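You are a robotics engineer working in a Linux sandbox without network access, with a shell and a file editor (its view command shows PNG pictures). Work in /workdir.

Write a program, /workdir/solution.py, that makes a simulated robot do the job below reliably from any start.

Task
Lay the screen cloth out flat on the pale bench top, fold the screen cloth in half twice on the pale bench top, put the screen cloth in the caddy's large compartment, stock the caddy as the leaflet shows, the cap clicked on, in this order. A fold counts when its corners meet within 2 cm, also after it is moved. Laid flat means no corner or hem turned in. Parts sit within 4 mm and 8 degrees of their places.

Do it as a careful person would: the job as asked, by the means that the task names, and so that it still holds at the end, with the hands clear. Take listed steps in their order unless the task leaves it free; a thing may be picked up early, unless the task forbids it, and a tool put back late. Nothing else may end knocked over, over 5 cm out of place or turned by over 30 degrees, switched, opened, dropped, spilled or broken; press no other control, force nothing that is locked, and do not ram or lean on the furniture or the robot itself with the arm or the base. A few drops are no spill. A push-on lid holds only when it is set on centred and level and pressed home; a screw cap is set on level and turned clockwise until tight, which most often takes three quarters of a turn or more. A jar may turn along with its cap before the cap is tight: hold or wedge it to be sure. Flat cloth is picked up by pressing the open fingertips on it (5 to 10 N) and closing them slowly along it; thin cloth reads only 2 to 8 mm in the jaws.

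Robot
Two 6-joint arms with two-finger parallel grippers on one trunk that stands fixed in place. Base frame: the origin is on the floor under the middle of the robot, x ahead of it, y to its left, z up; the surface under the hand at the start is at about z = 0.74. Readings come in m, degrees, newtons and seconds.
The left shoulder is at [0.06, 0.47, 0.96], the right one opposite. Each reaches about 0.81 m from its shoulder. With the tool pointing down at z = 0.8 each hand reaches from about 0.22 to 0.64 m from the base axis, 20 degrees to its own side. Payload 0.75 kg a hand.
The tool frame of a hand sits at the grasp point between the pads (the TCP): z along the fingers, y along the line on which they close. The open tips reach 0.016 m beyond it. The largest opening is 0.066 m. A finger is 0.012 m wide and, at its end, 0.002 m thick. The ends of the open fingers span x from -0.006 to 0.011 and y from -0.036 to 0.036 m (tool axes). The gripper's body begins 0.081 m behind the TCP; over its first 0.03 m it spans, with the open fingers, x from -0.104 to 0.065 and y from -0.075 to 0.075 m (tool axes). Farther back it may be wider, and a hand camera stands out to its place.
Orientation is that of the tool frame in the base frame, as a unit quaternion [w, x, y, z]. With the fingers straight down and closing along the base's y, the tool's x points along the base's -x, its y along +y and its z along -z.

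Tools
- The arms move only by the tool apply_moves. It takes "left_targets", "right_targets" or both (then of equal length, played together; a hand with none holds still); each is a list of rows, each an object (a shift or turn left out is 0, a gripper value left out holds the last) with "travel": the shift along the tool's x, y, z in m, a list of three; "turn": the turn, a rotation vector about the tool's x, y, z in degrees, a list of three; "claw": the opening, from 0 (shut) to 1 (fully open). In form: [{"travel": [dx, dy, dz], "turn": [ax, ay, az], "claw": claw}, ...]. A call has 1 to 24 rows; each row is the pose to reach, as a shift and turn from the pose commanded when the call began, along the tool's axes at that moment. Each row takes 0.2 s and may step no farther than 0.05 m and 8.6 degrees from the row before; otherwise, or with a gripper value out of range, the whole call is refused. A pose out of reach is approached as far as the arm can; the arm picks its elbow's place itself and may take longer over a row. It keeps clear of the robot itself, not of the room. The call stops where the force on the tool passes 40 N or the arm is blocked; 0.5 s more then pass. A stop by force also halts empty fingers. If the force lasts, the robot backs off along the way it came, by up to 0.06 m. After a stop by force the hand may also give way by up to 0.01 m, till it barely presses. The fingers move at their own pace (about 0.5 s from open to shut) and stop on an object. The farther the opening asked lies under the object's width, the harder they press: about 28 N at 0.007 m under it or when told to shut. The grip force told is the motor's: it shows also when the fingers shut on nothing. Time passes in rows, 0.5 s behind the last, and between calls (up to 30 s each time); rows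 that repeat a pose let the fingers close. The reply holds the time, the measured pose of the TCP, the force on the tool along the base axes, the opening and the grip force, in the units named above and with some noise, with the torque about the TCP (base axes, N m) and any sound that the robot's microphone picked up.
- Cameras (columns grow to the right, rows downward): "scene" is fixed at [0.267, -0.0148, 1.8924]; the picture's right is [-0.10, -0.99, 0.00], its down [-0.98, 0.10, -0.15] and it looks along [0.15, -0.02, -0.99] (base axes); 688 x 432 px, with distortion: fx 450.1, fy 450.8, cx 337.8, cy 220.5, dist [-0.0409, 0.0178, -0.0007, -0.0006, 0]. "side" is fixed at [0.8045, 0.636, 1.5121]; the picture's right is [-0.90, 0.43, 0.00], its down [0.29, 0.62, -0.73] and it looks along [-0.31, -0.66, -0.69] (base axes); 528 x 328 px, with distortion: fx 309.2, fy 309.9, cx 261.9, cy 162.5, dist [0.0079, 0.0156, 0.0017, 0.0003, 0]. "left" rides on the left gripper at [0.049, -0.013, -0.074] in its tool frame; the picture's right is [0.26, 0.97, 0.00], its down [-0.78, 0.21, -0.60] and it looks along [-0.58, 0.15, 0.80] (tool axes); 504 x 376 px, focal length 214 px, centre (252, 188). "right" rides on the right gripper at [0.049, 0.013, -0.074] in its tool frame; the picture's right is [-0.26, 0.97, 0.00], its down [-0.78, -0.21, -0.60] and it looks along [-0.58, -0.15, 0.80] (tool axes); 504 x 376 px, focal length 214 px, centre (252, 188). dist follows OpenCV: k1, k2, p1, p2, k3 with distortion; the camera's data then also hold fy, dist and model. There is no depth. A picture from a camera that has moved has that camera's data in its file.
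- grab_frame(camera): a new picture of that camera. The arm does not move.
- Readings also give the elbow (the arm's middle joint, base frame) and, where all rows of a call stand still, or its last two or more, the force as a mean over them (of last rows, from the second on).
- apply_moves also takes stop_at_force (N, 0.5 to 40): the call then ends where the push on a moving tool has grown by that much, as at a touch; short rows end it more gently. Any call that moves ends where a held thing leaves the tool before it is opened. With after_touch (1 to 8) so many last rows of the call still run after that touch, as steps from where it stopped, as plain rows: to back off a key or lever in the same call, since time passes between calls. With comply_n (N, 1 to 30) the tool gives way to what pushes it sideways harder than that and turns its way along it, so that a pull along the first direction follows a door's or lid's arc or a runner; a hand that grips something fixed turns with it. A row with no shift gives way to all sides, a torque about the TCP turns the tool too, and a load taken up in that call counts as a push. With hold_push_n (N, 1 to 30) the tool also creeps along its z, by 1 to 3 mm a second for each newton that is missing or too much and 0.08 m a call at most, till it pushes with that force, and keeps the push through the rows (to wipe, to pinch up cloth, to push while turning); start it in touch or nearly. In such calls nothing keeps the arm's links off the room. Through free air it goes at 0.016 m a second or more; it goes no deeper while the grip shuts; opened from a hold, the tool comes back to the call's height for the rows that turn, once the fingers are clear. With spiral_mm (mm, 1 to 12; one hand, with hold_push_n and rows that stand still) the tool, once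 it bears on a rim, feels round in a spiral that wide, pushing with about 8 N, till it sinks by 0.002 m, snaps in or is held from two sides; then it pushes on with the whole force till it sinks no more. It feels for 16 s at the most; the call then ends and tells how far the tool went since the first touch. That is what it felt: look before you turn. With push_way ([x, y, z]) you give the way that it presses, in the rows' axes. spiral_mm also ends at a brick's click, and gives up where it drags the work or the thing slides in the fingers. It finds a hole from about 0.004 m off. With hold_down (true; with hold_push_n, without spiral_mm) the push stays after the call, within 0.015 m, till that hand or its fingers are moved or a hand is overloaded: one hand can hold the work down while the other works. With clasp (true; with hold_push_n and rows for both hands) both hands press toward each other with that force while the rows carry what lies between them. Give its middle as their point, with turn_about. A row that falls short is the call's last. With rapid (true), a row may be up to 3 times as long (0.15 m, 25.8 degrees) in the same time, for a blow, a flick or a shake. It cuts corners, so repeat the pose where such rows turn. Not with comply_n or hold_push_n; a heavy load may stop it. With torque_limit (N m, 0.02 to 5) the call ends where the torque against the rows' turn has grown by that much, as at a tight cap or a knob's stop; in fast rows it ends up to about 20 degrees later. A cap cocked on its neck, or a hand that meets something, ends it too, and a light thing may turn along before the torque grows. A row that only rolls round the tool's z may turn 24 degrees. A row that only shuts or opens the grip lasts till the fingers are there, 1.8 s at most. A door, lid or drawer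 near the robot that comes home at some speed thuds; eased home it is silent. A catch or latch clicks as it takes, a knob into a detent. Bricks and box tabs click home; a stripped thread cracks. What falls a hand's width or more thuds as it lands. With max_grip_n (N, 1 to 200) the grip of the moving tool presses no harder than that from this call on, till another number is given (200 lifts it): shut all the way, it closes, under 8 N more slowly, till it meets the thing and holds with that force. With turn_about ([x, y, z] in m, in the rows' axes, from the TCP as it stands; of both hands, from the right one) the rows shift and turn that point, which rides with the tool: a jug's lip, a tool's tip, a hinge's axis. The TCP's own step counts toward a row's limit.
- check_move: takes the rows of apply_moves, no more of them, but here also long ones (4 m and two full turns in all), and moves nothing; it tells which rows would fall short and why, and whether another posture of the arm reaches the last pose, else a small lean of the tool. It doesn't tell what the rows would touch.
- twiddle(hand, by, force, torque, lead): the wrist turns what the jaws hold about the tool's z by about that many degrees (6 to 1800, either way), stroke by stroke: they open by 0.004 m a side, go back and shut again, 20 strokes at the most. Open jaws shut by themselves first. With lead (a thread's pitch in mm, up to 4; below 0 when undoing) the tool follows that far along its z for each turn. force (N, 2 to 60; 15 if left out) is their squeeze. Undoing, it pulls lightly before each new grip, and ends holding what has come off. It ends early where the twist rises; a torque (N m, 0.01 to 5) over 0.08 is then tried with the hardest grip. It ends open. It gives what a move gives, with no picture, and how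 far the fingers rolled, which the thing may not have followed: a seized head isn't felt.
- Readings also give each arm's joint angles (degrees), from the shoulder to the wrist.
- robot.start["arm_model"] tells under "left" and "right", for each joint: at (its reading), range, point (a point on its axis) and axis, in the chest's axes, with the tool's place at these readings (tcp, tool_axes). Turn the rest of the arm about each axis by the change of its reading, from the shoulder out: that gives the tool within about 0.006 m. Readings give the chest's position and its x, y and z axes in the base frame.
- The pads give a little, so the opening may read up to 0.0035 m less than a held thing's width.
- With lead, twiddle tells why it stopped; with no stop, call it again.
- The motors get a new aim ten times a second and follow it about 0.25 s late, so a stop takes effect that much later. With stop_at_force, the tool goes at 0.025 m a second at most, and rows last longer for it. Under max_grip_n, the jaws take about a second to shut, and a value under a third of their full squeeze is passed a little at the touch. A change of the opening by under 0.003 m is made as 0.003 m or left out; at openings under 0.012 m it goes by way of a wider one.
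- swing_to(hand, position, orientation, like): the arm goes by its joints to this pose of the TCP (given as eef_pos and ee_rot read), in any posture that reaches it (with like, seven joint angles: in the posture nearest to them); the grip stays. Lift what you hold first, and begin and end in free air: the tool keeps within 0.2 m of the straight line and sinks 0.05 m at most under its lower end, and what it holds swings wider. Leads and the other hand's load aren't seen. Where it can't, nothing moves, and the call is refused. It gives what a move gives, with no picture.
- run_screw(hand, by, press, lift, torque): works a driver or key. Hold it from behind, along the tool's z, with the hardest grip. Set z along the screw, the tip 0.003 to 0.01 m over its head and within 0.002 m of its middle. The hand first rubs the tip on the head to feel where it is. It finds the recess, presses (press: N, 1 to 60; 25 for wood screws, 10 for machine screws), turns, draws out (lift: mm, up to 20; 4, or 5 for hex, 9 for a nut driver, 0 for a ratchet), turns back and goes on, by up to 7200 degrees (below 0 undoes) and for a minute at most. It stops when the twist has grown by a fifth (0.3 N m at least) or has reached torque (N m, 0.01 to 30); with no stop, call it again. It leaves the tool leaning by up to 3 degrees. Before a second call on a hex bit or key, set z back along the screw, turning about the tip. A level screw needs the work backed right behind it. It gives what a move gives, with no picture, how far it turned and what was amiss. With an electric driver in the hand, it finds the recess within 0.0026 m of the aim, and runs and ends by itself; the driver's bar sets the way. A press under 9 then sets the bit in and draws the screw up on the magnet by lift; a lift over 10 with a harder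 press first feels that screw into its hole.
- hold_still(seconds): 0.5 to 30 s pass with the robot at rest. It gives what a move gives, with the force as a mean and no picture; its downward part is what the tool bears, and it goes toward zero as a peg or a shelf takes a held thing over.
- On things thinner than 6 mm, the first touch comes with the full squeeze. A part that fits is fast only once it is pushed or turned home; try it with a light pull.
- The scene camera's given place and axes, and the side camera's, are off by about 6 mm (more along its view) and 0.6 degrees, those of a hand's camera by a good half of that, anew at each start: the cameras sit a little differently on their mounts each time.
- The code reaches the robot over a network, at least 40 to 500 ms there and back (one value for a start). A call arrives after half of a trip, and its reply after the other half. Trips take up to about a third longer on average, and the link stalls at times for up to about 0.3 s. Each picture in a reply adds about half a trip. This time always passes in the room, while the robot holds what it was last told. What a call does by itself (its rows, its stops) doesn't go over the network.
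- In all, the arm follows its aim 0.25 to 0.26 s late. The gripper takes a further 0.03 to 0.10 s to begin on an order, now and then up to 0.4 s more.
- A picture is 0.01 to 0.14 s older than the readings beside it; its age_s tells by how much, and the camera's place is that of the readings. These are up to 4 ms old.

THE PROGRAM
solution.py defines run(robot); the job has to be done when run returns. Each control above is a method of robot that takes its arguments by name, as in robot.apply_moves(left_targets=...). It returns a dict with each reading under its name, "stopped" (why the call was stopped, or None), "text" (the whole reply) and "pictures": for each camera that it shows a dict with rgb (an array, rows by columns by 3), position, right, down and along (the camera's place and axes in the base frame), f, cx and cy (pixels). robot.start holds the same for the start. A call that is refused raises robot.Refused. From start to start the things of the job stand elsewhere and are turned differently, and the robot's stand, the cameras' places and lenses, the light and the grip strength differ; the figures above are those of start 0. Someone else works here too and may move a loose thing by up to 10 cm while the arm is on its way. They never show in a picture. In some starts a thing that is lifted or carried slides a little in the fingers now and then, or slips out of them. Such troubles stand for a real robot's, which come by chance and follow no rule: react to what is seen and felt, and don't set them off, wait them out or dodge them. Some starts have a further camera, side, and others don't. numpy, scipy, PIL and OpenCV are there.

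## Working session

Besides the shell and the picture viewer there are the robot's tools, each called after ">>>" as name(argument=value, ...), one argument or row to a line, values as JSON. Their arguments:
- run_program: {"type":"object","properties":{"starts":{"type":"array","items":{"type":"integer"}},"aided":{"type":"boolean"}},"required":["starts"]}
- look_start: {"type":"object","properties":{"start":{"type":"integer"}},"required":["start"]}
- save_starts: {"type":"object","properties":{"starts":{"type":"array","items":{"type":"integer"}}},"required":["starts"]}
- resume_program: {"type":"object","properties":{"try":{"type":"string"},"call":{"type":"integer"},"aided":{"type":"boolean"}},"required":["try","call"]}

Start 0 reads:
t: 0.0
left_eef_pos: [0.3787, 0.3053, 0.9814]
left_ee_rot: [-0.008, 0.001, 1.0, 0.004]
left_contact_force: [-0.1, 0.1, -0.9]
left_ft_torque: [0.0, -0.01, -0.01]
left_gripper_width: 0.0659
left_gripper_force: 0.1
left_joint angles: [27.3, 2.4, 0.0, 102.2, 0.1, 76.3, 27.2]
left_elbow: [0.124, 0.4371, 1.2567]
right_eef_pos: [0.3471, -0.0613, 0.984]
right_ee_rot: [-0.004, -0.003, 1.0, -0.007]
right_contact_force: [0.1, 0.4, 0.0]
right_ft_torque: [0.02, -0.03, -0.01]
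right_gripper_width: 0.0659
right_gripper_force: 0.1
right_joint angles: [54.9, 30.3, 0.0, 60.7, 0.0, 90.0, 54.6]
right_elbow: [0.176, -0.304, 1.1891]
chest position: [0.0001, -0.0, 0.96]
chest axes: [[1.0, 0.0, 0.0], [0.0, 1.0, 0.0], [0.0, 0.0, 1.0]]
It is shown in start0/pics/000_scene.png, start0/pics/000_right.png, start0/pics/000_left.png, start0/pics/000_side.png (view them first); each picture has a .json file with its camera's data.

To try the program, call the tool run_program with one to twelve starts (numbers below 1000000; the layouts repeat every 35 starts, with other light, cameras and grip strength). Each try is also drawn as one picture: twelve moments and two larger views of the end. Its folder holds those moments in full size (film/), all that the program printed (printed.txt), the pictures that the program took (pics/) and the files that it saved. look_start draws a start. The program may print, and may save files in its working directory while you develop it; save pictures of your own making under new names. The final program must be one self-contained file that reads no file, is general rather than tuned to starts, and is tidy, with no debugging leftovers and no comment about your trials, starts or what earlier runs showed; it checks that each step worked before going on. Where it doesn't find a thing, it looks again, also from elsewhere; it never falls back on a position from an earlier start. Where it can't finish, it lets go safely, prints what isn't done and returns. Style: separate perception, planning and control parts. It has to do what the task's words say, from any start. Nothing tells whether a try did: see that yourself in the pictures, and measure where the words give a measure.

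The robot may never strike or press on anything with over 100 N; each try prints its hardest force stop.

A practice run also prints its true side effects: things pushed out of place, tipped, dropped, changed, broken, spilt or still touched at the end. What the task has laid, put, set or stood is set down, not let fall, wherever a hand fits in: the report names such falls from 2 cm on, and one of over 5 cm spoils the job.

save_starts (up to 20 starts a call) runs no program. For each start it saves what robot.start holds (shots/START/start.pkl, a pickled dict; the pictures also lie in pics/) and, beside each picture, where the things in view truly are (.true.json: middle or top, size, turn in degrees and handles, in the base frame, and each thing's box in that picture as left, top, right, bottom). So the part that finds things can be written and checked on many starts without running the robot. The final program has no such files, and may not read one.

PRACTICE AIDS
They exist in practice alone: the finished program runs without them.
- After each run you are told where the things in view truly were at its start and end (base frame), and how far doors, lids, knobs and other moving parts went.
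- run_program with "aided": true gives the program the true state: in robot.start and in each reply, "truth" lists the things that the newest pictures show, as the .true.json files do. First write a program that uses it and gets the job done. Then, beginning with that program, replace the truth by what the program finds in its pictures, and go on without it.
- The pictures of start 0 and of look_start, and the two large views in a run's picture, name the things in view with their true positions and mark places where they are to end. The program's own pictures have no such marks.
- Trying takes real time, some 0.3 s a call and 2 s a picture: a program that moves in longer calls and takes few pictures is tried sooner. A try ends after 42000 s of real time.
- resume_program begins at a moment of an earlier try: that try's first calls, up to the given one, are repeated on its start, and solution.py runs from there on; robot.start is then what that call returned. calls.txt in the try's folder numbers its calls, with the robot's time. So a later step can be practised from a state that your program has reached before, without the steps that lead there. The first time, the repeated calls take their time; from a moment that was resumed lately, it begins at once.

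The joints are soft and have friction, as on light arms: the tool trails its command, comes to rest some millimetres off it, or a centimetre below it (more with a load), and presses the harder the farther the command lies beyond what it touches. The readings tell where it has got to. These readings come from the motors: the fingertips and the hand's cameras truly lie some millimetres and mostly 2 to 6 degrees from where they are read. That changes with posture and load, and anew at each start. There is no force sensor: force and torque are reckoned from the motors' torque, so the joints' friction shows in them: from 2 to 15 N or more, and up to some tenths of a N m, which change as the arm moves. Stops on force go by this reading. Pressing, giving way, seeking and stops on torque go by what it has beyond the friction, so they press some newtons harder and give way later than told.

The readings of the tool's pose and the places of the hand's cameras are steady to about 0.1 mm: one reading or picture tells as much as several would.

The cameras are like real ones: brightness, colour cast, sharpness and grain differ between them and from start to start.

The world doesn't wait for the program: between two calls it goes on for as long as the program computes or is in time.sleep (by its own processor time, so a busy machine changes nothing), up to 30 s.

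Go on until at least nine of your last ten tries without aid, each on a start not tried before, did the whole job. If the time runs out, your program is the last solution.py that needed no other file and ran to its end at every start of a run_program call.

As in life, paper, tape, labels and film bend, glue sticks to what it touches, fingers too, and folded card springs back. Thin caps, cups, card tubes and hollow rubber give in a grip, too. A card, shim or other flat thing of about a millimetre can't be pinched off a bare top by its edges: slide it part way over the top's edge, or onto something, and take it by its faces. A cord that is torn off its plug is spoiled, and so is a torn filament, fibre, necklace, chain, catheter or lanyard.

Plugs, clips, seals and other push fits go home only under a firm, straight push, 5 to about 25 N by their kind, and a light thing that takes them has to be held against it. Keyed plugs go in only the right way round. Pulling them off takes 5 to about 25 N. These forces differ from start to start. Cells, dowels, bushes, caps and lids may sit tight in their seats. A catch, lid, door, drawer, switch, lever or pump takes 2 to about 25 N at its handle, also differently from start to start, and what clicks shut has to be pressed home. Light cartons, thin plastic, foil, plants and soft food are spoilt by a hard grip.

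```bash
cd /workdir; ls -laR . | head -50; for f in start0/pics/*.json; do echo $f; cat $f; echo; done; nproc; python3 -V; python3 -c "import cv2, scipy, numpy; print(cv2.__version__, scipy.__version__, numpy.__version__)"
```

```text
.:
total 16
drwxr-xr-x  4 agent agent 4096 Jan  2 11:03 .
drwxr-xr-x 22 root  root  4096 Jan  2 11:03 ..
drwxr-xr-x  2 agent agent 4096 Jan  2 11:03 pics
drwxr-xr-x  3 agent agent 4096 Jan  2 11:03 start0

./pics:
total 8
drwxr-xr-x 2 agent agent 4096 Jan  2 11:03 .
drwxr-xr-x 4 agent agent 4096 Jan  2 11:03 ..

./start0:
total 12
drwxr-xr-x 3 agent agent 4096 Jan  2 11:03 .
drwxr-xr-x 4 agent agent 4096 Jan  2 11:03 ..
drwxr-xr-x 2 agent agent 4096 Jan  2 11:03 pics

./start0/pics:
total 1216
drwxr-xr-x 2 agent agent   4096 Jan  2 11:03 .
drwxr-xr-x 3 agent agent   4096 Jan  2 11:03 ..
-rw-r--r-- 1 agent agent    198 Jan  1  1970 000_left.json
-rw-r--r-- 1 agent agent 253536 Jan  1  1970 000_left.png
-rw-r--r-- 1 agent agent    201 Jan  1  1970 000_right.json
-rw-r--r-- 1 agent agent 283713 Jan  1  1970 000_right.png
-rw-r--r-- 1 agent agent    277 Jan  1  1970 000_scene.json
-rw-r--r-- 1 agent agent 433204 Jan  1  1970 000_scene.png
-rw-r--r-- 1 agent agent    272 Jan  1  1970 000_side.json
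-rw-r--r-- 1 agent agent 243149 Jan  1  1970 000_side.png
start0/pics/000_left.json
{"position": [0.3316, 0.2918, 1.0563], "right": [-0.2555, 0.9667, 0.0109], "down": [0.7852, 0.2008, 0.5858], "along": [0.5641, 0.1582, -0.8104], "f": 213.7, "cx": 252.0, "cy": 188.0, "age_s": 0.084}
start0/pics/000_right.json
{"position": [0.2988, -0.0485, 1.0586], "right": [0.2507, 0.9679, -0.0164], "down": [0.7821, -0.1925, 0.5926], "along": [0.5705, -0.1614, -0.8054], "f": 213.7, "cx": 252.0, "cy": 188.0, "age_s": 0.088}
start0/pics/000_scene.json
{"position": [0.267, -0.0148, 1.8924], "right": [-0.1037, -0.9946, 0.0], "down": [-0.9837, 0.1026, -0.1478], "along": [0.147, -0.0153, -0.989], "f": 450.1, "cx": 337.8, "cy": 220.5, "fy": 450.8, "dist": [-0.0409, 0.0178, -0.0007, -0.0006, 0], "model": "radial", "age_s": 0.089}
start0/pics/000_side.json
{"position": [0.8045, 0.636, 1.5121], "right": [-0.9033, 0.429, 0.0], "down": [0.2943, 0.6196, -0.7276], "along": [-0.3122, -0.6573, -0.686], "f": 309.2, "cx": 261.9, "cy": 162.5, "fy": 309.9, "dist": [0.0079, 0.0156, 0.0017, 0.0003, 0], "model": "radial", "age_s": 0.097}
2
Python 3.13.15
4.12.0 1.16.1 2.3.5
```

View /workdir/start0/pics/000_scene.png

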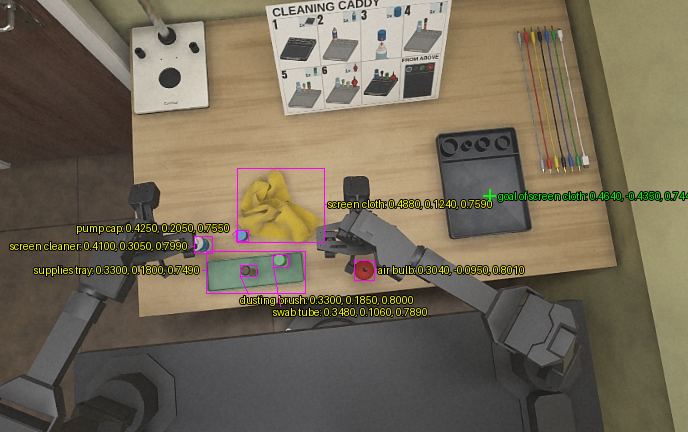

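View /workdir/start0/pics/000_right.png

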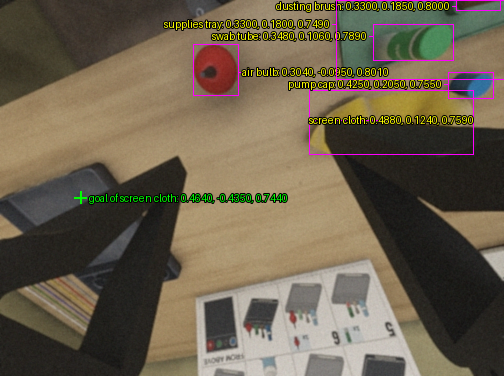

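View /workdir/start0/pics/000_left.png

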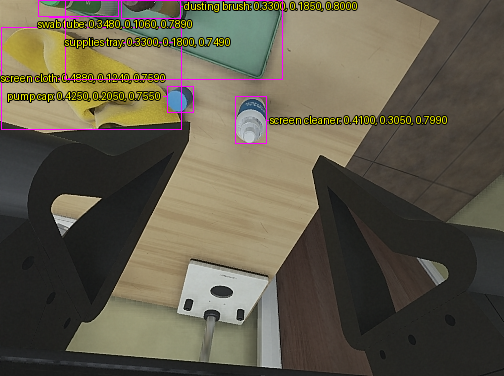

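View /workdir/start0/pics/000_side.png

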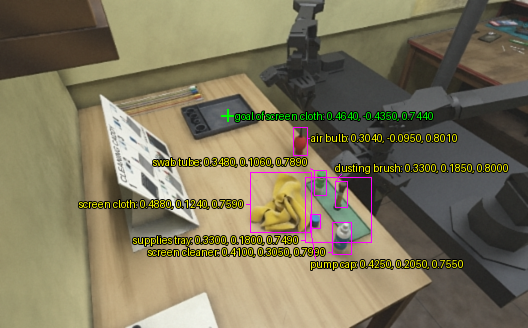

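>>> save_starts(
  starts=[0,1,2,3,4,5,6,7,8,9,10,11,12,13,14,15,16,17,18,19],
)

```text
shots/0: start.pkl, pics/000_scene.true.json, pics/000_right.true.json, pics/000_left.true.json, pics/000_side.true.json
shots/1: start.pkl, pics/000_scene.true.json, pics/000_right.true.json, pics/000_left.true.json, pics/000_side.true.json
shots/2: start.pkl, pics/000_scene.true.json, pics/000_right.true.json, pics/000_left.true.json, pics/000_side.true.json
shots/3: start.pkl, pics/000_scene.true.json, pics/000_right.true.json, pics/000_left.true.json, pics/000_side.true.json
shots/4: start.pkl, pics/000_scene.true.json, pics/000_right.true.json, pics/000_left.true.json, pics/000_side.true.json
shots/5: start.pkl, pics/000_scene.true.json, pics/000_right.true.json, pics/000_left.true.json, pics/000_side.true.json
shots/6: start.pkl, pics/000_scene.true.json, pics/000_right.true.json, pics/000_left.true.json, pics/000_side.true.json
shots/7: start.pkl, pics/000_scene.true.json, pics/000_right.true.json, pics/000_left.true.json, pics/000_side.true.json
shots/8: start.pkl, pics/000_scene.true.json, pics/000_right.true.json, pics/000_left.true.json, pics/000_side.true.json
shots/9: start.pkl, pics/000_scene.true.json, pics/000_right.true.json, pics/000_left.true.json, pics/000_side.true.json
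shots/10: start.pkl, pics/000_scene.true.json, pics/000_right.true.json, pics/000_left.true.json, pics/000_side.true.json
shots/11: start.pkl, pics/000_scene.true.json, pics/000_right.true.json, pics/000_left.true.json, pics/000_side.true.json
shots/12: start.pkl, pics/000_scene.true.json, pics/000_right.true.json, pics/000_left.true.json, pics/000_side.true.json
shots/13: start.pkl, pics/000_scene.true.json, pics/000_right.true.json, pics/000_left.true.json, pics/000_side.true.json
shots/14: start.pkl, pics/000_scene.true.json, pics/000_right.true.json, pics/000_left.true.json, pics/000_side.true.json
shots/15: start.pkl, pics/000_scene.true.json, pics/000_right.true.json, pics/000_left.true.json, pics/000_side.true.json
shots/16: start.pkl, pics/000_scene.true.json, pics/000_right.true.json, pics/000_left.true.json, pics/000_side.true.json
shots/17: start.pkl, pics/000_scene.true.json, pics/000_right.true.json, pics/000_left.true.json, pics/000_side.true.json
shots/18: start.pkl, pics/000_scene.true.json, pics/000_right.true.json, pics/000_left.true.json, pics/000_side.true.json
shots/19: start.pkl, pics/000_scene.true.json, pics/000_right.true.json, pics/000_left.true.json, pics/000_side.true.json
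```

```bash
cd /workdir; ls shots/0 shots/0/pics; cat shots/0/pics/000_scene.true.json; echo; python3 -c "
import pickle
d=pickle.load(open('shots/0/start.pkl','rb'))
for k,v in d.items():
    if k=='pictures':
        for c,p in v.items(): print(c,{a:(b if a!='rgb' else b.shape) for a,b in p.items()})
    else: print(k,':',v)
"
```

```text
shots/0:
pics
start.pkl

shots/0/pics:
000_left.json
000_left.png
000_left.true.json
000_right.json
000_right.png
000_right.true.json
000_scene.json
000_scene.png
000_scene.true.json
000_side.json
000_side.png
000_side.true.json
{"time_s": 0.0, "things": [{"name": "screen cloth", "centre": [0.488, 0.124, 0.759], "corners": [[0.393, 0.064, 0.764], [0.432, -0.009, 0.767], [0.597, 0.109, 0.745], [0.482, 0.215, 0.745]], "top_z": 0.809, "own_corners": [[0.597, 0.109, 0.745], [0.553, 0.144, 0.741], [0.482, 0.215, 0.745], [0.432, -0.009, 0.767]], "lies_open": 0.31, "box": [237, 168, 324, 242]}, {"name": "pale bench top", "top": [0.645, -0.14, 0.74], "size": [1.24, 0.79], "yaw": 90.0}, {"name": "caddy's large compartment", "top": [0.464, -0.435, 0.744], "size": [0.202, 0.2], "yaw": -90.0}, {"name": "screen cleaner", "centre": [0.41, 0.305, 0.799], "size": [0.036, 0.036, 0.118], "yaw": 159.0, "tilt": 0, "foot_top_z": [0.74, 0.858], "box": [194, 236, 212, 253]}, {"name": "dusting brush", "centre": [0.33, 0.185, 0.8], "size": [0.024, 0.024, 0.112], "yaw": -90.0, "tilt": 0, "foot_top_z": [0.744, 0.856], "box": [240, 265, 256, 276]}, {"name": "swab tube", "centre": [0.348, 0.106, 0.789], "size": [0.027, 0.027, 0.09], "yaw": -46.0, "tilt": 0, "foot_top_z": [0.744, 0.834], "box": [273, 254, 288, 267]}, {"name": "air bulb", "centre": [0.304, -0.095, 0.801], "size": [0.05, 0.05, 0.122], "yaw": -39.0, "tilt": 0, "foot_top_z": [0.74, 0.862], "box": [354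, 260, 374, 280]}, {"name": "pump cap", "centre": [0.425, 0.205, 0.755], "size": [0.027, 0.027, 0.031], "yaw": 130.0, "tilt": 0, "foot_top_z": [0.74, 0.771], "box": [236, 230, 248, 241]}, {"name": "supplies tray", "centre": [0.33, 0.18, 0.749], "size": [0.25, 0.08, 0.018], "yaw": -90.0, "tilt": 0, "foot_top_z": [0.74, 0.758], "box": [206, 251, 305, 293]}]}
stopped : None
text : t: 0.0
left_eef_pos: [0.3787, 0.3053, 0.9814]
left_ee_rot: [-0.008, 0.001, 1.0, 0.004]
left_contact_force: [-0.1, 0.1, -0.9]
left_ft_torque: [0.0, -0.01, -0.01]
left_gripper_width: 0.0659
left_gripper_force: 0.1
left_joint angles: [27.3, 2.4, 0.0, 102.2, 0.1, 76.3, 27.2]
left_elbow: [0.124, 0.4371, 1.2567]
right_eef_pos: [0.3471, -0.0613, 0.984]
right_ee_rot: [-0.004, -0.003, 1.0, -0.007]
right_contact_force: [0.1, 0.4, 0.0]
right_ft_torque: [0.02, -0.03, -0.01]
right_gripper_width: 0.0659
right_gripper_force: 0.1
right_joint angles: [54.9, 30.3, 0.0, 60.7, 0.0, 90.0, 54.6]
right_elbow: [0.176, -0.304, 1.1891]
chest position: [0.0001, -0.0, 0.96]
chest axes: [[1.0, 0.0, 0.0], [0.0, 1.0, 0.0], [0.0, 0.0, 1.0]]
t : 0.0
left_eef_pos : [0.3787, 0.3053, 0.9814]
left_ee_rot : [-0.008, 0.001, 1.0, 0.004]
left_contact_force : [-0.1, 0.1, -0.9]
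left_ft_torque : [0.0, -0.01, -0.01]
left_gripper_width : 0.0659
left_gripper_force : 0.1
left_joint angles : [27.3, 2.4, 0.0, 102.2, 0.1, 76.3, 27.2]
left_elbow : [0.124, 0.4371, 1.2567]
right_eef_pos : [0.3471, -0.0613, 0.984]
right_ee_rot : [-0.004, -0.003, 1.0, -0.007]
right_contact_force : [0.1, 0.4, 0.0]
right_ft_torque : [0.02, -0.03, -0.01]
right_gripper_width : 0.0659
right_gripper_force : 0.1
right_joint angles : [54.9, 30.3, 0.0, 60.7, 0.0, 90.0, 54.6]
right_elbow : [0.176, -0.304, 1.1891]
chest position : [0.0001, -0.0, 0.96]
chest axes : [[1.0, 0.0, 0.0], [0.0, 1.0, 0.0], [0.0, 0.0, 1.0]]
scene {'position': array([ 0.267 , -0.0148,  1.8924]), 'right': array([-0.1037, -0.9946,  0.    ]), 'down': array([-0.9837,  0.1026, -0.1478]), 'along': array([ 0.147 , -0.0153, -0.989 ]), 'f': 450.1, 'cx': 337.8, 'cy': 220.5, 'fy': 450.8, 'dist': array([-0.0409,  0.0178, -0.0007, -0.0006,  0.    ]), 'model': 'radial', 'age_s': 0.089, 'rgb': (432, 688, 3)}
right {'position': array([ 0.2988, -0.0485,  1.0586]), 'right': array([ 0.2507,  0.9679, -0.0164]), 'down': array([ 0.7821, -0.1925,  0.5926]), 'along': array([ 0.5705, -0.1614, -0.8054]), 'f': 213.7, 'cx': 252.0, 'cy': 188.0, 'age_s': 0.088, 'rgb': (376, 504, 3)}
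left {'position': array([0.3316, 0.2918, 1.0563]), 'right': array([-0.2555,  0.9667,  0.0109]), 'down': array([0.7852, 0.2008, 0.5858]), 'along': array([ 0.5641,  0.1582, -0.8104]), 'f': 213.7, 'cx': 252.0, 'cy': 188.0, 'age_s': 0.084, 'rgb': (376, 504, 3)}
side {'position': array([0.8045, 0.636 , 1.5121]), 'right': array([-0.9033,  0.429 ,  0.    ]), 'down': array([ 0.2943,  0.6196, -0.7276]), 'along': array([-0.3122, -0.6573, -0.686 ]), 'f': 309.2, 'cx': 261.9, 'cy': 162.5, 'fy': 309.9, 'dist': array([0.0079, 0.0156, 0.0017, 0.0003, 0.    ]), 'model': 'radial', 'age_s': 0.097, 'rgb': (328, 528, 3)}
arm_model : {'left': {'at': [27.3, 2.45, 0.01, 102.25, 0.08, 76.32, 27.17], 'range': [[-175.0, 175.0], [-104.0, 70.0], [0.0, 0.0], [2.0, 178.0], [-175.0, 175.0], [-105.0, 126.0], [-175.0, 175.0]], 'point': [[0.06, 0.47, -0.0481], [0.06, 0.47, 0.0], [0.06, 0.47, 0.0], [0.1243, 0.4368, 0.2972], [0.2962, 0.3481, 0.2464], [0.3821, 0.3037, 0.2211], [0.3804, 0.3045, 0.1163]], 'axis': [[0.0, 0.0, -1.0], [0.4586, 0.8886, 0.0], [0.0, 0.0, 0.0], [0.4586, 0.8886, 0.0], [-0.8596, 0.4436, 0.2537], [0.4583, 0.8888, -0.0014], [0.0164, -0.0069, 0.9998]], 'slides': [False, False, False, False, False, False, False], 'tcp': [0.3789, 0.3051, 0.0214], 'tool_axes': [[-0.9999, 0.0011, 0.0156], [0.0012, 1.0, 0.0069], [-0.0156, 0.0069, -0.9999]]}, 'right': {'at': [54.94, 30.31, 0.01, 60.66, -0.04, 90.04, 54.64], 'range': [[-175.0, 175.0], [-104.0, 70.0], [0.0, 0.0], [2.0, 178.0], [-175.0, 175.0], [-105.0, 126.0], [-175.0, 175.0]], 'point': [[0.06, -0.47, -0.048], [0.06, -0.47, 0.0], [0.06, -0.47, 0.0], [0.1765, -0.304, 0.2289], [0.2914, -0.1403, 0.2255], [0.3488, -0.0584, 0.2238], [0.3478, -0.06, 0.1191]], 'axis': [[0.0, 0.0, 1.0], [-0.8186, 0.5744, 0.0], [0.0, 0.0, 0.0], [-0.8186, 0.5744, 0.0], [0.5743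, 0.8185, -0.0169], [-0.8186, 0.5744, -0.0007], [-0.0095, -0.0148, -0.9998]], 'slides': [False, False, False, False, False, False, False], 'tcp': [0.347, -0.0614, 0.0241], 'tool_axes': [[-1.0, -0.0044, 0.0088], [-0.0045, 0.9999, -0.0148], [-0.0087, -0.0148, -0.9999]]}}
```

>>> save_starts(
  starts=[20,21,22,23,24,25,26,27,28,29,30,31,32,33,34],
)

```text
shots/20: start.pkl, pics/000_scene.true.json, pics/000_right.true.json, pics/000_left.true.json, pics/000_side.true.json
shots/21: start.pkl, pics/000_scene.true.json, pics/000_right.true.json, pics/000_left.true.json, pics/000_side.true.json
shots/22: start.pkl, pics/000_scene.true.json, pics/000_right.true.json, pics/000_left.true.json, pics/000_side.true.json
shots/23: start.pkl, pics/000_scene.true.json, pics/000_right.true.json, pics/000_left.true.json, pics/000_side.true.json
shots/24: start.pkl, pics/000_scene.true.json, pics/000_right.true.json, pics/000_left.true.json, pics/000_side.true.json
shots/25: start.pkl, pics/000_scene.true.json, pics/000_right.true.json, pics/000_left.true.json, pics/000_side.true.json
shots/26: start.pkl, pics/000_scene.true.json, pics/000_right.true.json, pics/000_left.true.json, pics/000_side.true.json
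shots/27: start.pkl, pics/000_scene.true.json, pics/000_right.true.json, pics/000_left.true.json, pics/000_side.true.json
shots/28: start.pkl, pics/000_scene.true.json, pics/000_right.true.json, pics/000_left.true.json, pics/000_side.true.json
shots/29: start.pkl, pics/000_scene.true.json, pics/000_right.true.json, pics/000_left.true.json, pics/000_side.true.json
shots/30: start.pkl, pics/000_scene.true.json, pics/000_right.true.json, pics/000_left.true.json, pics/000_side.true.json
shots/31: start.pkl, pics/000_scene.true.json, pics/000_right.true.json, pics/000_left.true.json, pics/000_side.true.json
shots/32: start.pkl, pics/000_scene.true.json, pics/000_right.true.json, pics/000_left.true.json, pics/000_side.true.json
shots/33: start.pkl, pics/000_scene.true.json, pics/000_right.true.json, pics/000_left.true.json, pics/000_side.true.json
shots/34: start.pkl, pics/000_scene.true.json, pics/000_right.true.json, pics/000_left.true.json, pics/000_side.true.json
```

```bash
cd /workdir; mkdir -p dev view; cat > dev/util.py <<'EOF'
import pickle, json, numpy as np, cv2
from PIL import Image
def load(s):
    return pickle.load(open(f'/workdir/shots/{s}/start.pkl','rb'))
def truth(s):
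    out={}
    import glob
    for f in sorted(glob.glob(f'/workdir/shots/{s}/pics/*.true.json')):
        for t in json.load(open(f))['things']:
            out.setdefault(t['name'],t)
    for t in json.load(open(f'/workdir/shots/{s}/pics/000_scene.true.json'))['things']:
        out[t['name']]=t
    return out
def sheet(ims,cols,name,labels=None):
    h=max(i.shape[0] for i in ims); w=max(i.shape[1] for i in ims)
    rows=(len(ims)+cols-1)//cols
    S=np.zeros((rows*h,cols*w,3),np.uint8)
    for k,i in enumerate(ims):
        i=i.copy()
        if i.ndim==2: i=np.dstack([i]*3)
        if labels: cv2.putText(i,str(labels[k]),(4,18),0,0.6,(255,0,255),2)
        S[k//cols*h:k//cols*h+i.shape[0],k%cols*w:k%cols*w+i.shape[1]]=i
    Image.fromarray(S).save(f'/workdir/view/{name}.png')
EOF
cd dev; python3 -c "
from util import *
for a in range(0,35,9):
    ss=list(range(a,min(35,a+9)))
    sheet([load(s)['pictures']['scene']['rgb'] for s in ss],3,f'scenes{a}',ss)
for s in range(35):
    d=load(s); T=truth(s)
    print(s,list(d['pictures']),d['pictures']['scene']['rgb'].shape, np.round(d['pictures']['scene']['position'],2), d['pictures']['scene']['f'], d['chest position'], T['pale bench top'])
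"
```

```text
0 ['scene', 'right', 'left', 'side'] (432, 688, 3) [ 0.27 -0.01  1.89] 450.1 [0.0001, -0.0, 0.96] {'name': 'pale bench top', 'top': [0.645, -0.14, 0.74], 'size': [1.24, 0.79], 'yaw': 90.0}
1 ['scene', 'right', 'left', 'side'] (432, 688, 3) [0.46 0.1  1.89] 318.6 [0.0001, -0.0001, 0.9602] {'name': 'pale bench top', 'top': [0.695, -0.09, 0.74], 'size': [1.24, 0.79], 'yaw': 90.0}
2 ['scene', 'right', 'left', 'side'] (432, 688, 3) [ 0.11 -0.13  1.84] 496.9 [-0.0, -0.0001, 0.9601] {'name': 'pale bench top', 'top': [0.645, -0.14, 0.74], 'size': [1.24, 0.79], 'yaw': 90.0}
3 ['scene', 'right', 'left', 'side'] (432, 688, 3) [ 0.09 -0.09  1.82] 530.1 [0.0001, -0.0001, 0.96] {'name': 'pale bench top', 'top': [0.645, -0.09, 0.74], 'size': [1.24, 0.79], 'yaw': 90.0}
4 ['scene', 'right', 'left', 'side'] (432, 688, 3) [ 0.25 -0.07  1.87] 538.6 [0.0, -0.0001, 0.96] {'name': 'pale bench top', 'top': [0.595, -0.14, 0.74], 'size': [1.24, 0.79], 'yaw': 90.0}
5 ['scene', 'right', 'left', 'side'] (432, 688, 3) [ 0.17 -0.08  1.87] 444.7 [0.0001, -0.0002, 0.96] {'name': 'pale bench top', 'top': [0.645, -0.09, 0.74], 'size': [1.24, 0.79], 'yaw': 90.0}
6 ['scene', 'right', 'left', 'side'] (432, 688, 3) [ 0.2  -0.13  1.83] 379.8 [0.0, 0.0, 0.96] {'name': 'pale bench top', 'top': [0.645, -0.04, 0.74], 'size': [1.24, 0.79], 'yaw': 90.0}
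7 ['scene', 'right', 'left', 'side'] (432, 688, 3) [0.08 0.   1.83] 487.4 [0.0002, -0.0, 0.9599] {'name': 'pale bench top', 'top': [0.595, -0.09, 0.74], 'size': [1.24, 0.79], 'yaw': 90.0}
8 ['scene', 'right', 'left', 'side'] (432, 688, 3) [ 0.14 -0.15  1.88] 485.5 [-0.0, -0.0001, 0.9602] {'name': 'pale bench top', 'top': [0.595, -0.19, 0.74], 'size': [1.24, 0.79], 'yaw': 90.0}
9 ['scene', 'right', 'left', 'side'] (432, 688, 3) [0.22 0.09 1.9 ] 355.2 [0.0002, -0.0001, 0.9601] {'name': 'pale bench top', 'top': [0.645, -0.14, 0.74], 'size': [1.24, 0.79], 'yaw': 90.0}
10 ['scene', 'right', 'left', 'side'] (432, 688, 3) [0.   0.09 2.18] 558.8 [-0.0001, -0.0, 0.9599] {'name': 'pale bench top', 'top': [0.645, -0.14, 0.74], 'size': [1.24, 0.79], 'yaw': 90.0}
11 ['scene', 'right', 'left', 'side'] (432, 688, 3) [0.   0.33 2.16] 517.9 [-0.0001, 0.0, 0.9602] {'name': 'pale bench top', 'top': [0.645, -0.09, 0.74], 'size': [1.24, 0.79], 'yaw': 90.0}
12 ['scene', 'right', 'left', 'side'] (432, 688, 3) [ 0.06 -0.08  2.14] 558.8 [-0.0, -0.0002, 0.9598] {'name': 'pale bench top', 'top': [0.645, -0.14, 0.74], 'size': [1.24, 0.79], 'yaw': 90.0}
13 ['scene', 'right', 'left', 'side'] (432, 688, 3) [ 0.21 -0.22  1.87] 409.0 [-0.0, 0.0, 0.96] {'name': 'pale bench top', 'top': [0.645, -0.19, 0.74], 'size': [1.24, 0.79], 'yaw': 90.0}
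14 ['scene', 'right', 'left', 'side'] (432, 688, 3) [ 0.2  -0.14  1.9 ] 468.8 [-0.0002, 0.0, 0.9601] {'name': 'pale bench top', 'top': [0.645, -0.14, 0.74], 'size': [1.24, 0.79], 'yaw': 90.0}
15 ['scene', 'right', 'left', 'side'] (432, 688, 3) [ 0.18 -0.    1.9 ] 436.0 [-0.0001, -0.0001, 0.96] {'name': 'pale bench top', 'top': [0.645, -0.14, 0.74], 'size': [1.24, 0.79], 'yaw': 90.0}
16 ['scene', 'right', 'left', 'side'] (432, 688, 3) [ 0.52 -0.1   1.9 ] 487.2 [0.0002, -0.0, 0.9601] {'name': 'pale bench top', 'top': [0.645, -0.19, 0.74], 'size': [1.24, 0.79], 'yaw': 90.0}
17 ['scene', 'right', 'left', 'side'] (432, 688, 3) [ 0.5  -0.15  1.89] 365.4 [0.0, 0.0, 0.9599] {'name': 'pale bench top', 'top': [0.645, -0.09, 0.74], 'size': [1.24, 0.79], 'yaw': 90.0}
18 ['scene', 'right', 'left', 'side'] (432, 688, 3) [ 0.16 -0.02  2.2 ] 558.8 [0.0001, 0.0, 0.96] {'name': 'pale bench top', 'top': [0.695, -0.09, 0.74], 'size': [1.24, 0.79], 'yaw': 90.0}
19 ['scene', 'right', 'left', 'side'] (432, 688, 3) [ 0.65 -0.26  1.86] 433.9 [0.0001, -0.0001, 0.9599] {'name': 'pale bench top', 'top': [0.645, -0.19, 0.74], 'size': [1.24, 0.79], 'yaw': 90.0}
20 ['scene', 'right', 'left', 'side'] (432, 688, 3) [0.19 0.27 2.2 ] 539.4 [0.0, -0.0001, 0.96] {'name': 'pale bench top', 'top': [0.645, -0.14, 0.74], 'size': [1.24, 0.79], 'yaw': 90.0}
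21 ['scene', 'right', 'left', 'side'] (432, 688, 3) [0.1  0.   1.85] 491.4 [0.0, 0.0001, 0.9602] {'name': 'pale bench top', 'top': [0.695, -0.09, 0.74], 'size': [1.24, 0.79], 'yaw': 90.0}
22 ['scene', 'right', 'left', 'side'] (432, 688, 3) [ 0.62 -0.21  1.87] 432.4 [0.0001, 0.0001, 0.9601] {'name': 'pale bench top', 'top': [0.595, -0.19, 0.74], 'size': [1.24, 0.79], 'yaw': 90.0}
23 ['scene', 'right', 'left', 'side'] (432, 688, 3) [ 0.02 -0.14  2.18] 558.8 [0.0, -0.0001, 0.9601] {'name': 'pale bench top', 'top': [0.595, -0.09, 0.74], 'size': [1.24, 0.79], 'yaw': 90.0}
24 ['scene', 'right', 'left', 'side'] (432, 688, 3) [ 0.57 -0.22  1.89] 361.4 [-0.0002, -0.0001, 0.96] {'name': 'pale bench top', 'top': [0.645, -0.19, 0.74], 'size': [1.24, 0.79], 'yaw': 90.0}
25 ['scene', 'right', 'left', 'side'] (432, 688, 3) [0.22 0.06 1.86] 484.4 [0.0001, -0.0001, 0.9601] {'name': 'pale bench top', 'top': [0.645, -0.09, 0.74], 'size': [1.24, 0.79], 'yaw': 90.0}
26 ['scene', 'right', 'left', 'side'] (432, 688, 3) [ 0.26 -0.02  1.9 ] 388.3 [0.0, -0.0, 0.9599] {'name': 'pale bench top', 'top': [0.645, -0.04, 0.74], 'size': [1.24, 0.79], 'yaw': 90.0}
27 ['scene', 'right', 'left', 'side'] (432, 688, 3) [ 0.36 -0.08  2.24] 451.1 [-0.0001, -0.0001, 0.9599] {'name': 'pale bench top', 'top': [0.645, -0.14, 0.74], 'size': [1.24, 0.79], 'yaw': 90.0}
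28 ['scene', 'right', 'left', 'side'] (432, 688, 3) [ 0.08 -0.06  1.87] 487.8 [-0.0001, -0.0001, 0.96] {'name': 'pale bench top', 'top': [0.645, -0.09, 0.74], 'size': [1.24, 0.79], 'yaw': 90.0}
29 ['scene', 'right', 'left', 'side'] (432, 688, 3) [ 0.19 -0.31  1.84] 369.2 [-0.0001, 0.0001, 0.9601] {'name': 'pale bench top', 'top': [0.645, -0.19, 0.74], 'size': [1.24, 0.79], 'yaw': 90.0}
30 ['scene', 'right', 'left', 'side'] (432, 688, 3) [0.06 0.04 2.23] 529.2 [0.0001, -0.0001, 0.9601] {'name': 'pale bench top', 'top': [0.645, -0.14, 0.74], 'size': [1.24, 0.79], 'yaw': 90.0}
31 ['scene', 'right', 'left', 'side'] (432, 688, 3) [-0.06  0.24  2.15] 513.5 [-0.0, -0.0001, 0.9598] {'name': 'pale bench top', 'top': [0.645, -0.14, 0.74], 'size': [1.24, 0.79], 'yaw': 90.0}
32 ['scene', 'right', 'left', 'side'] (432, 688, 3) [ 0.25 -0.08  1.87] 530.7 [0.0, -0.0, 0.96] {'name': 'pale bench top', 'top': [0.695, -0.04, 0.74], 'size': [1.24, 0.79], 'yaw': 90.0}
33 ['scene', 'right', 'left', 'side'] (432, 688, 3) [ 0.06 -0.14  1.84] 462.9 [0.0001, -0.0001, 0.96] {'name': 'pale bench top', 'top': [0.645, -0.14, 0.74], 'size': [1.24, 0.79], 'yaw': 90.0}
34 ['scene', 'right', 'left', 'side'] (432, 688, 3) [ 0.04 -0.17  2.18] 558.8 [0.0001, 0.0001, 0.9599] {'name': 'pale bench top', 'top': [0.595, -0.09, 0.74], 'size': [1.24, 0.79], 'yaw': 90.0}
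```

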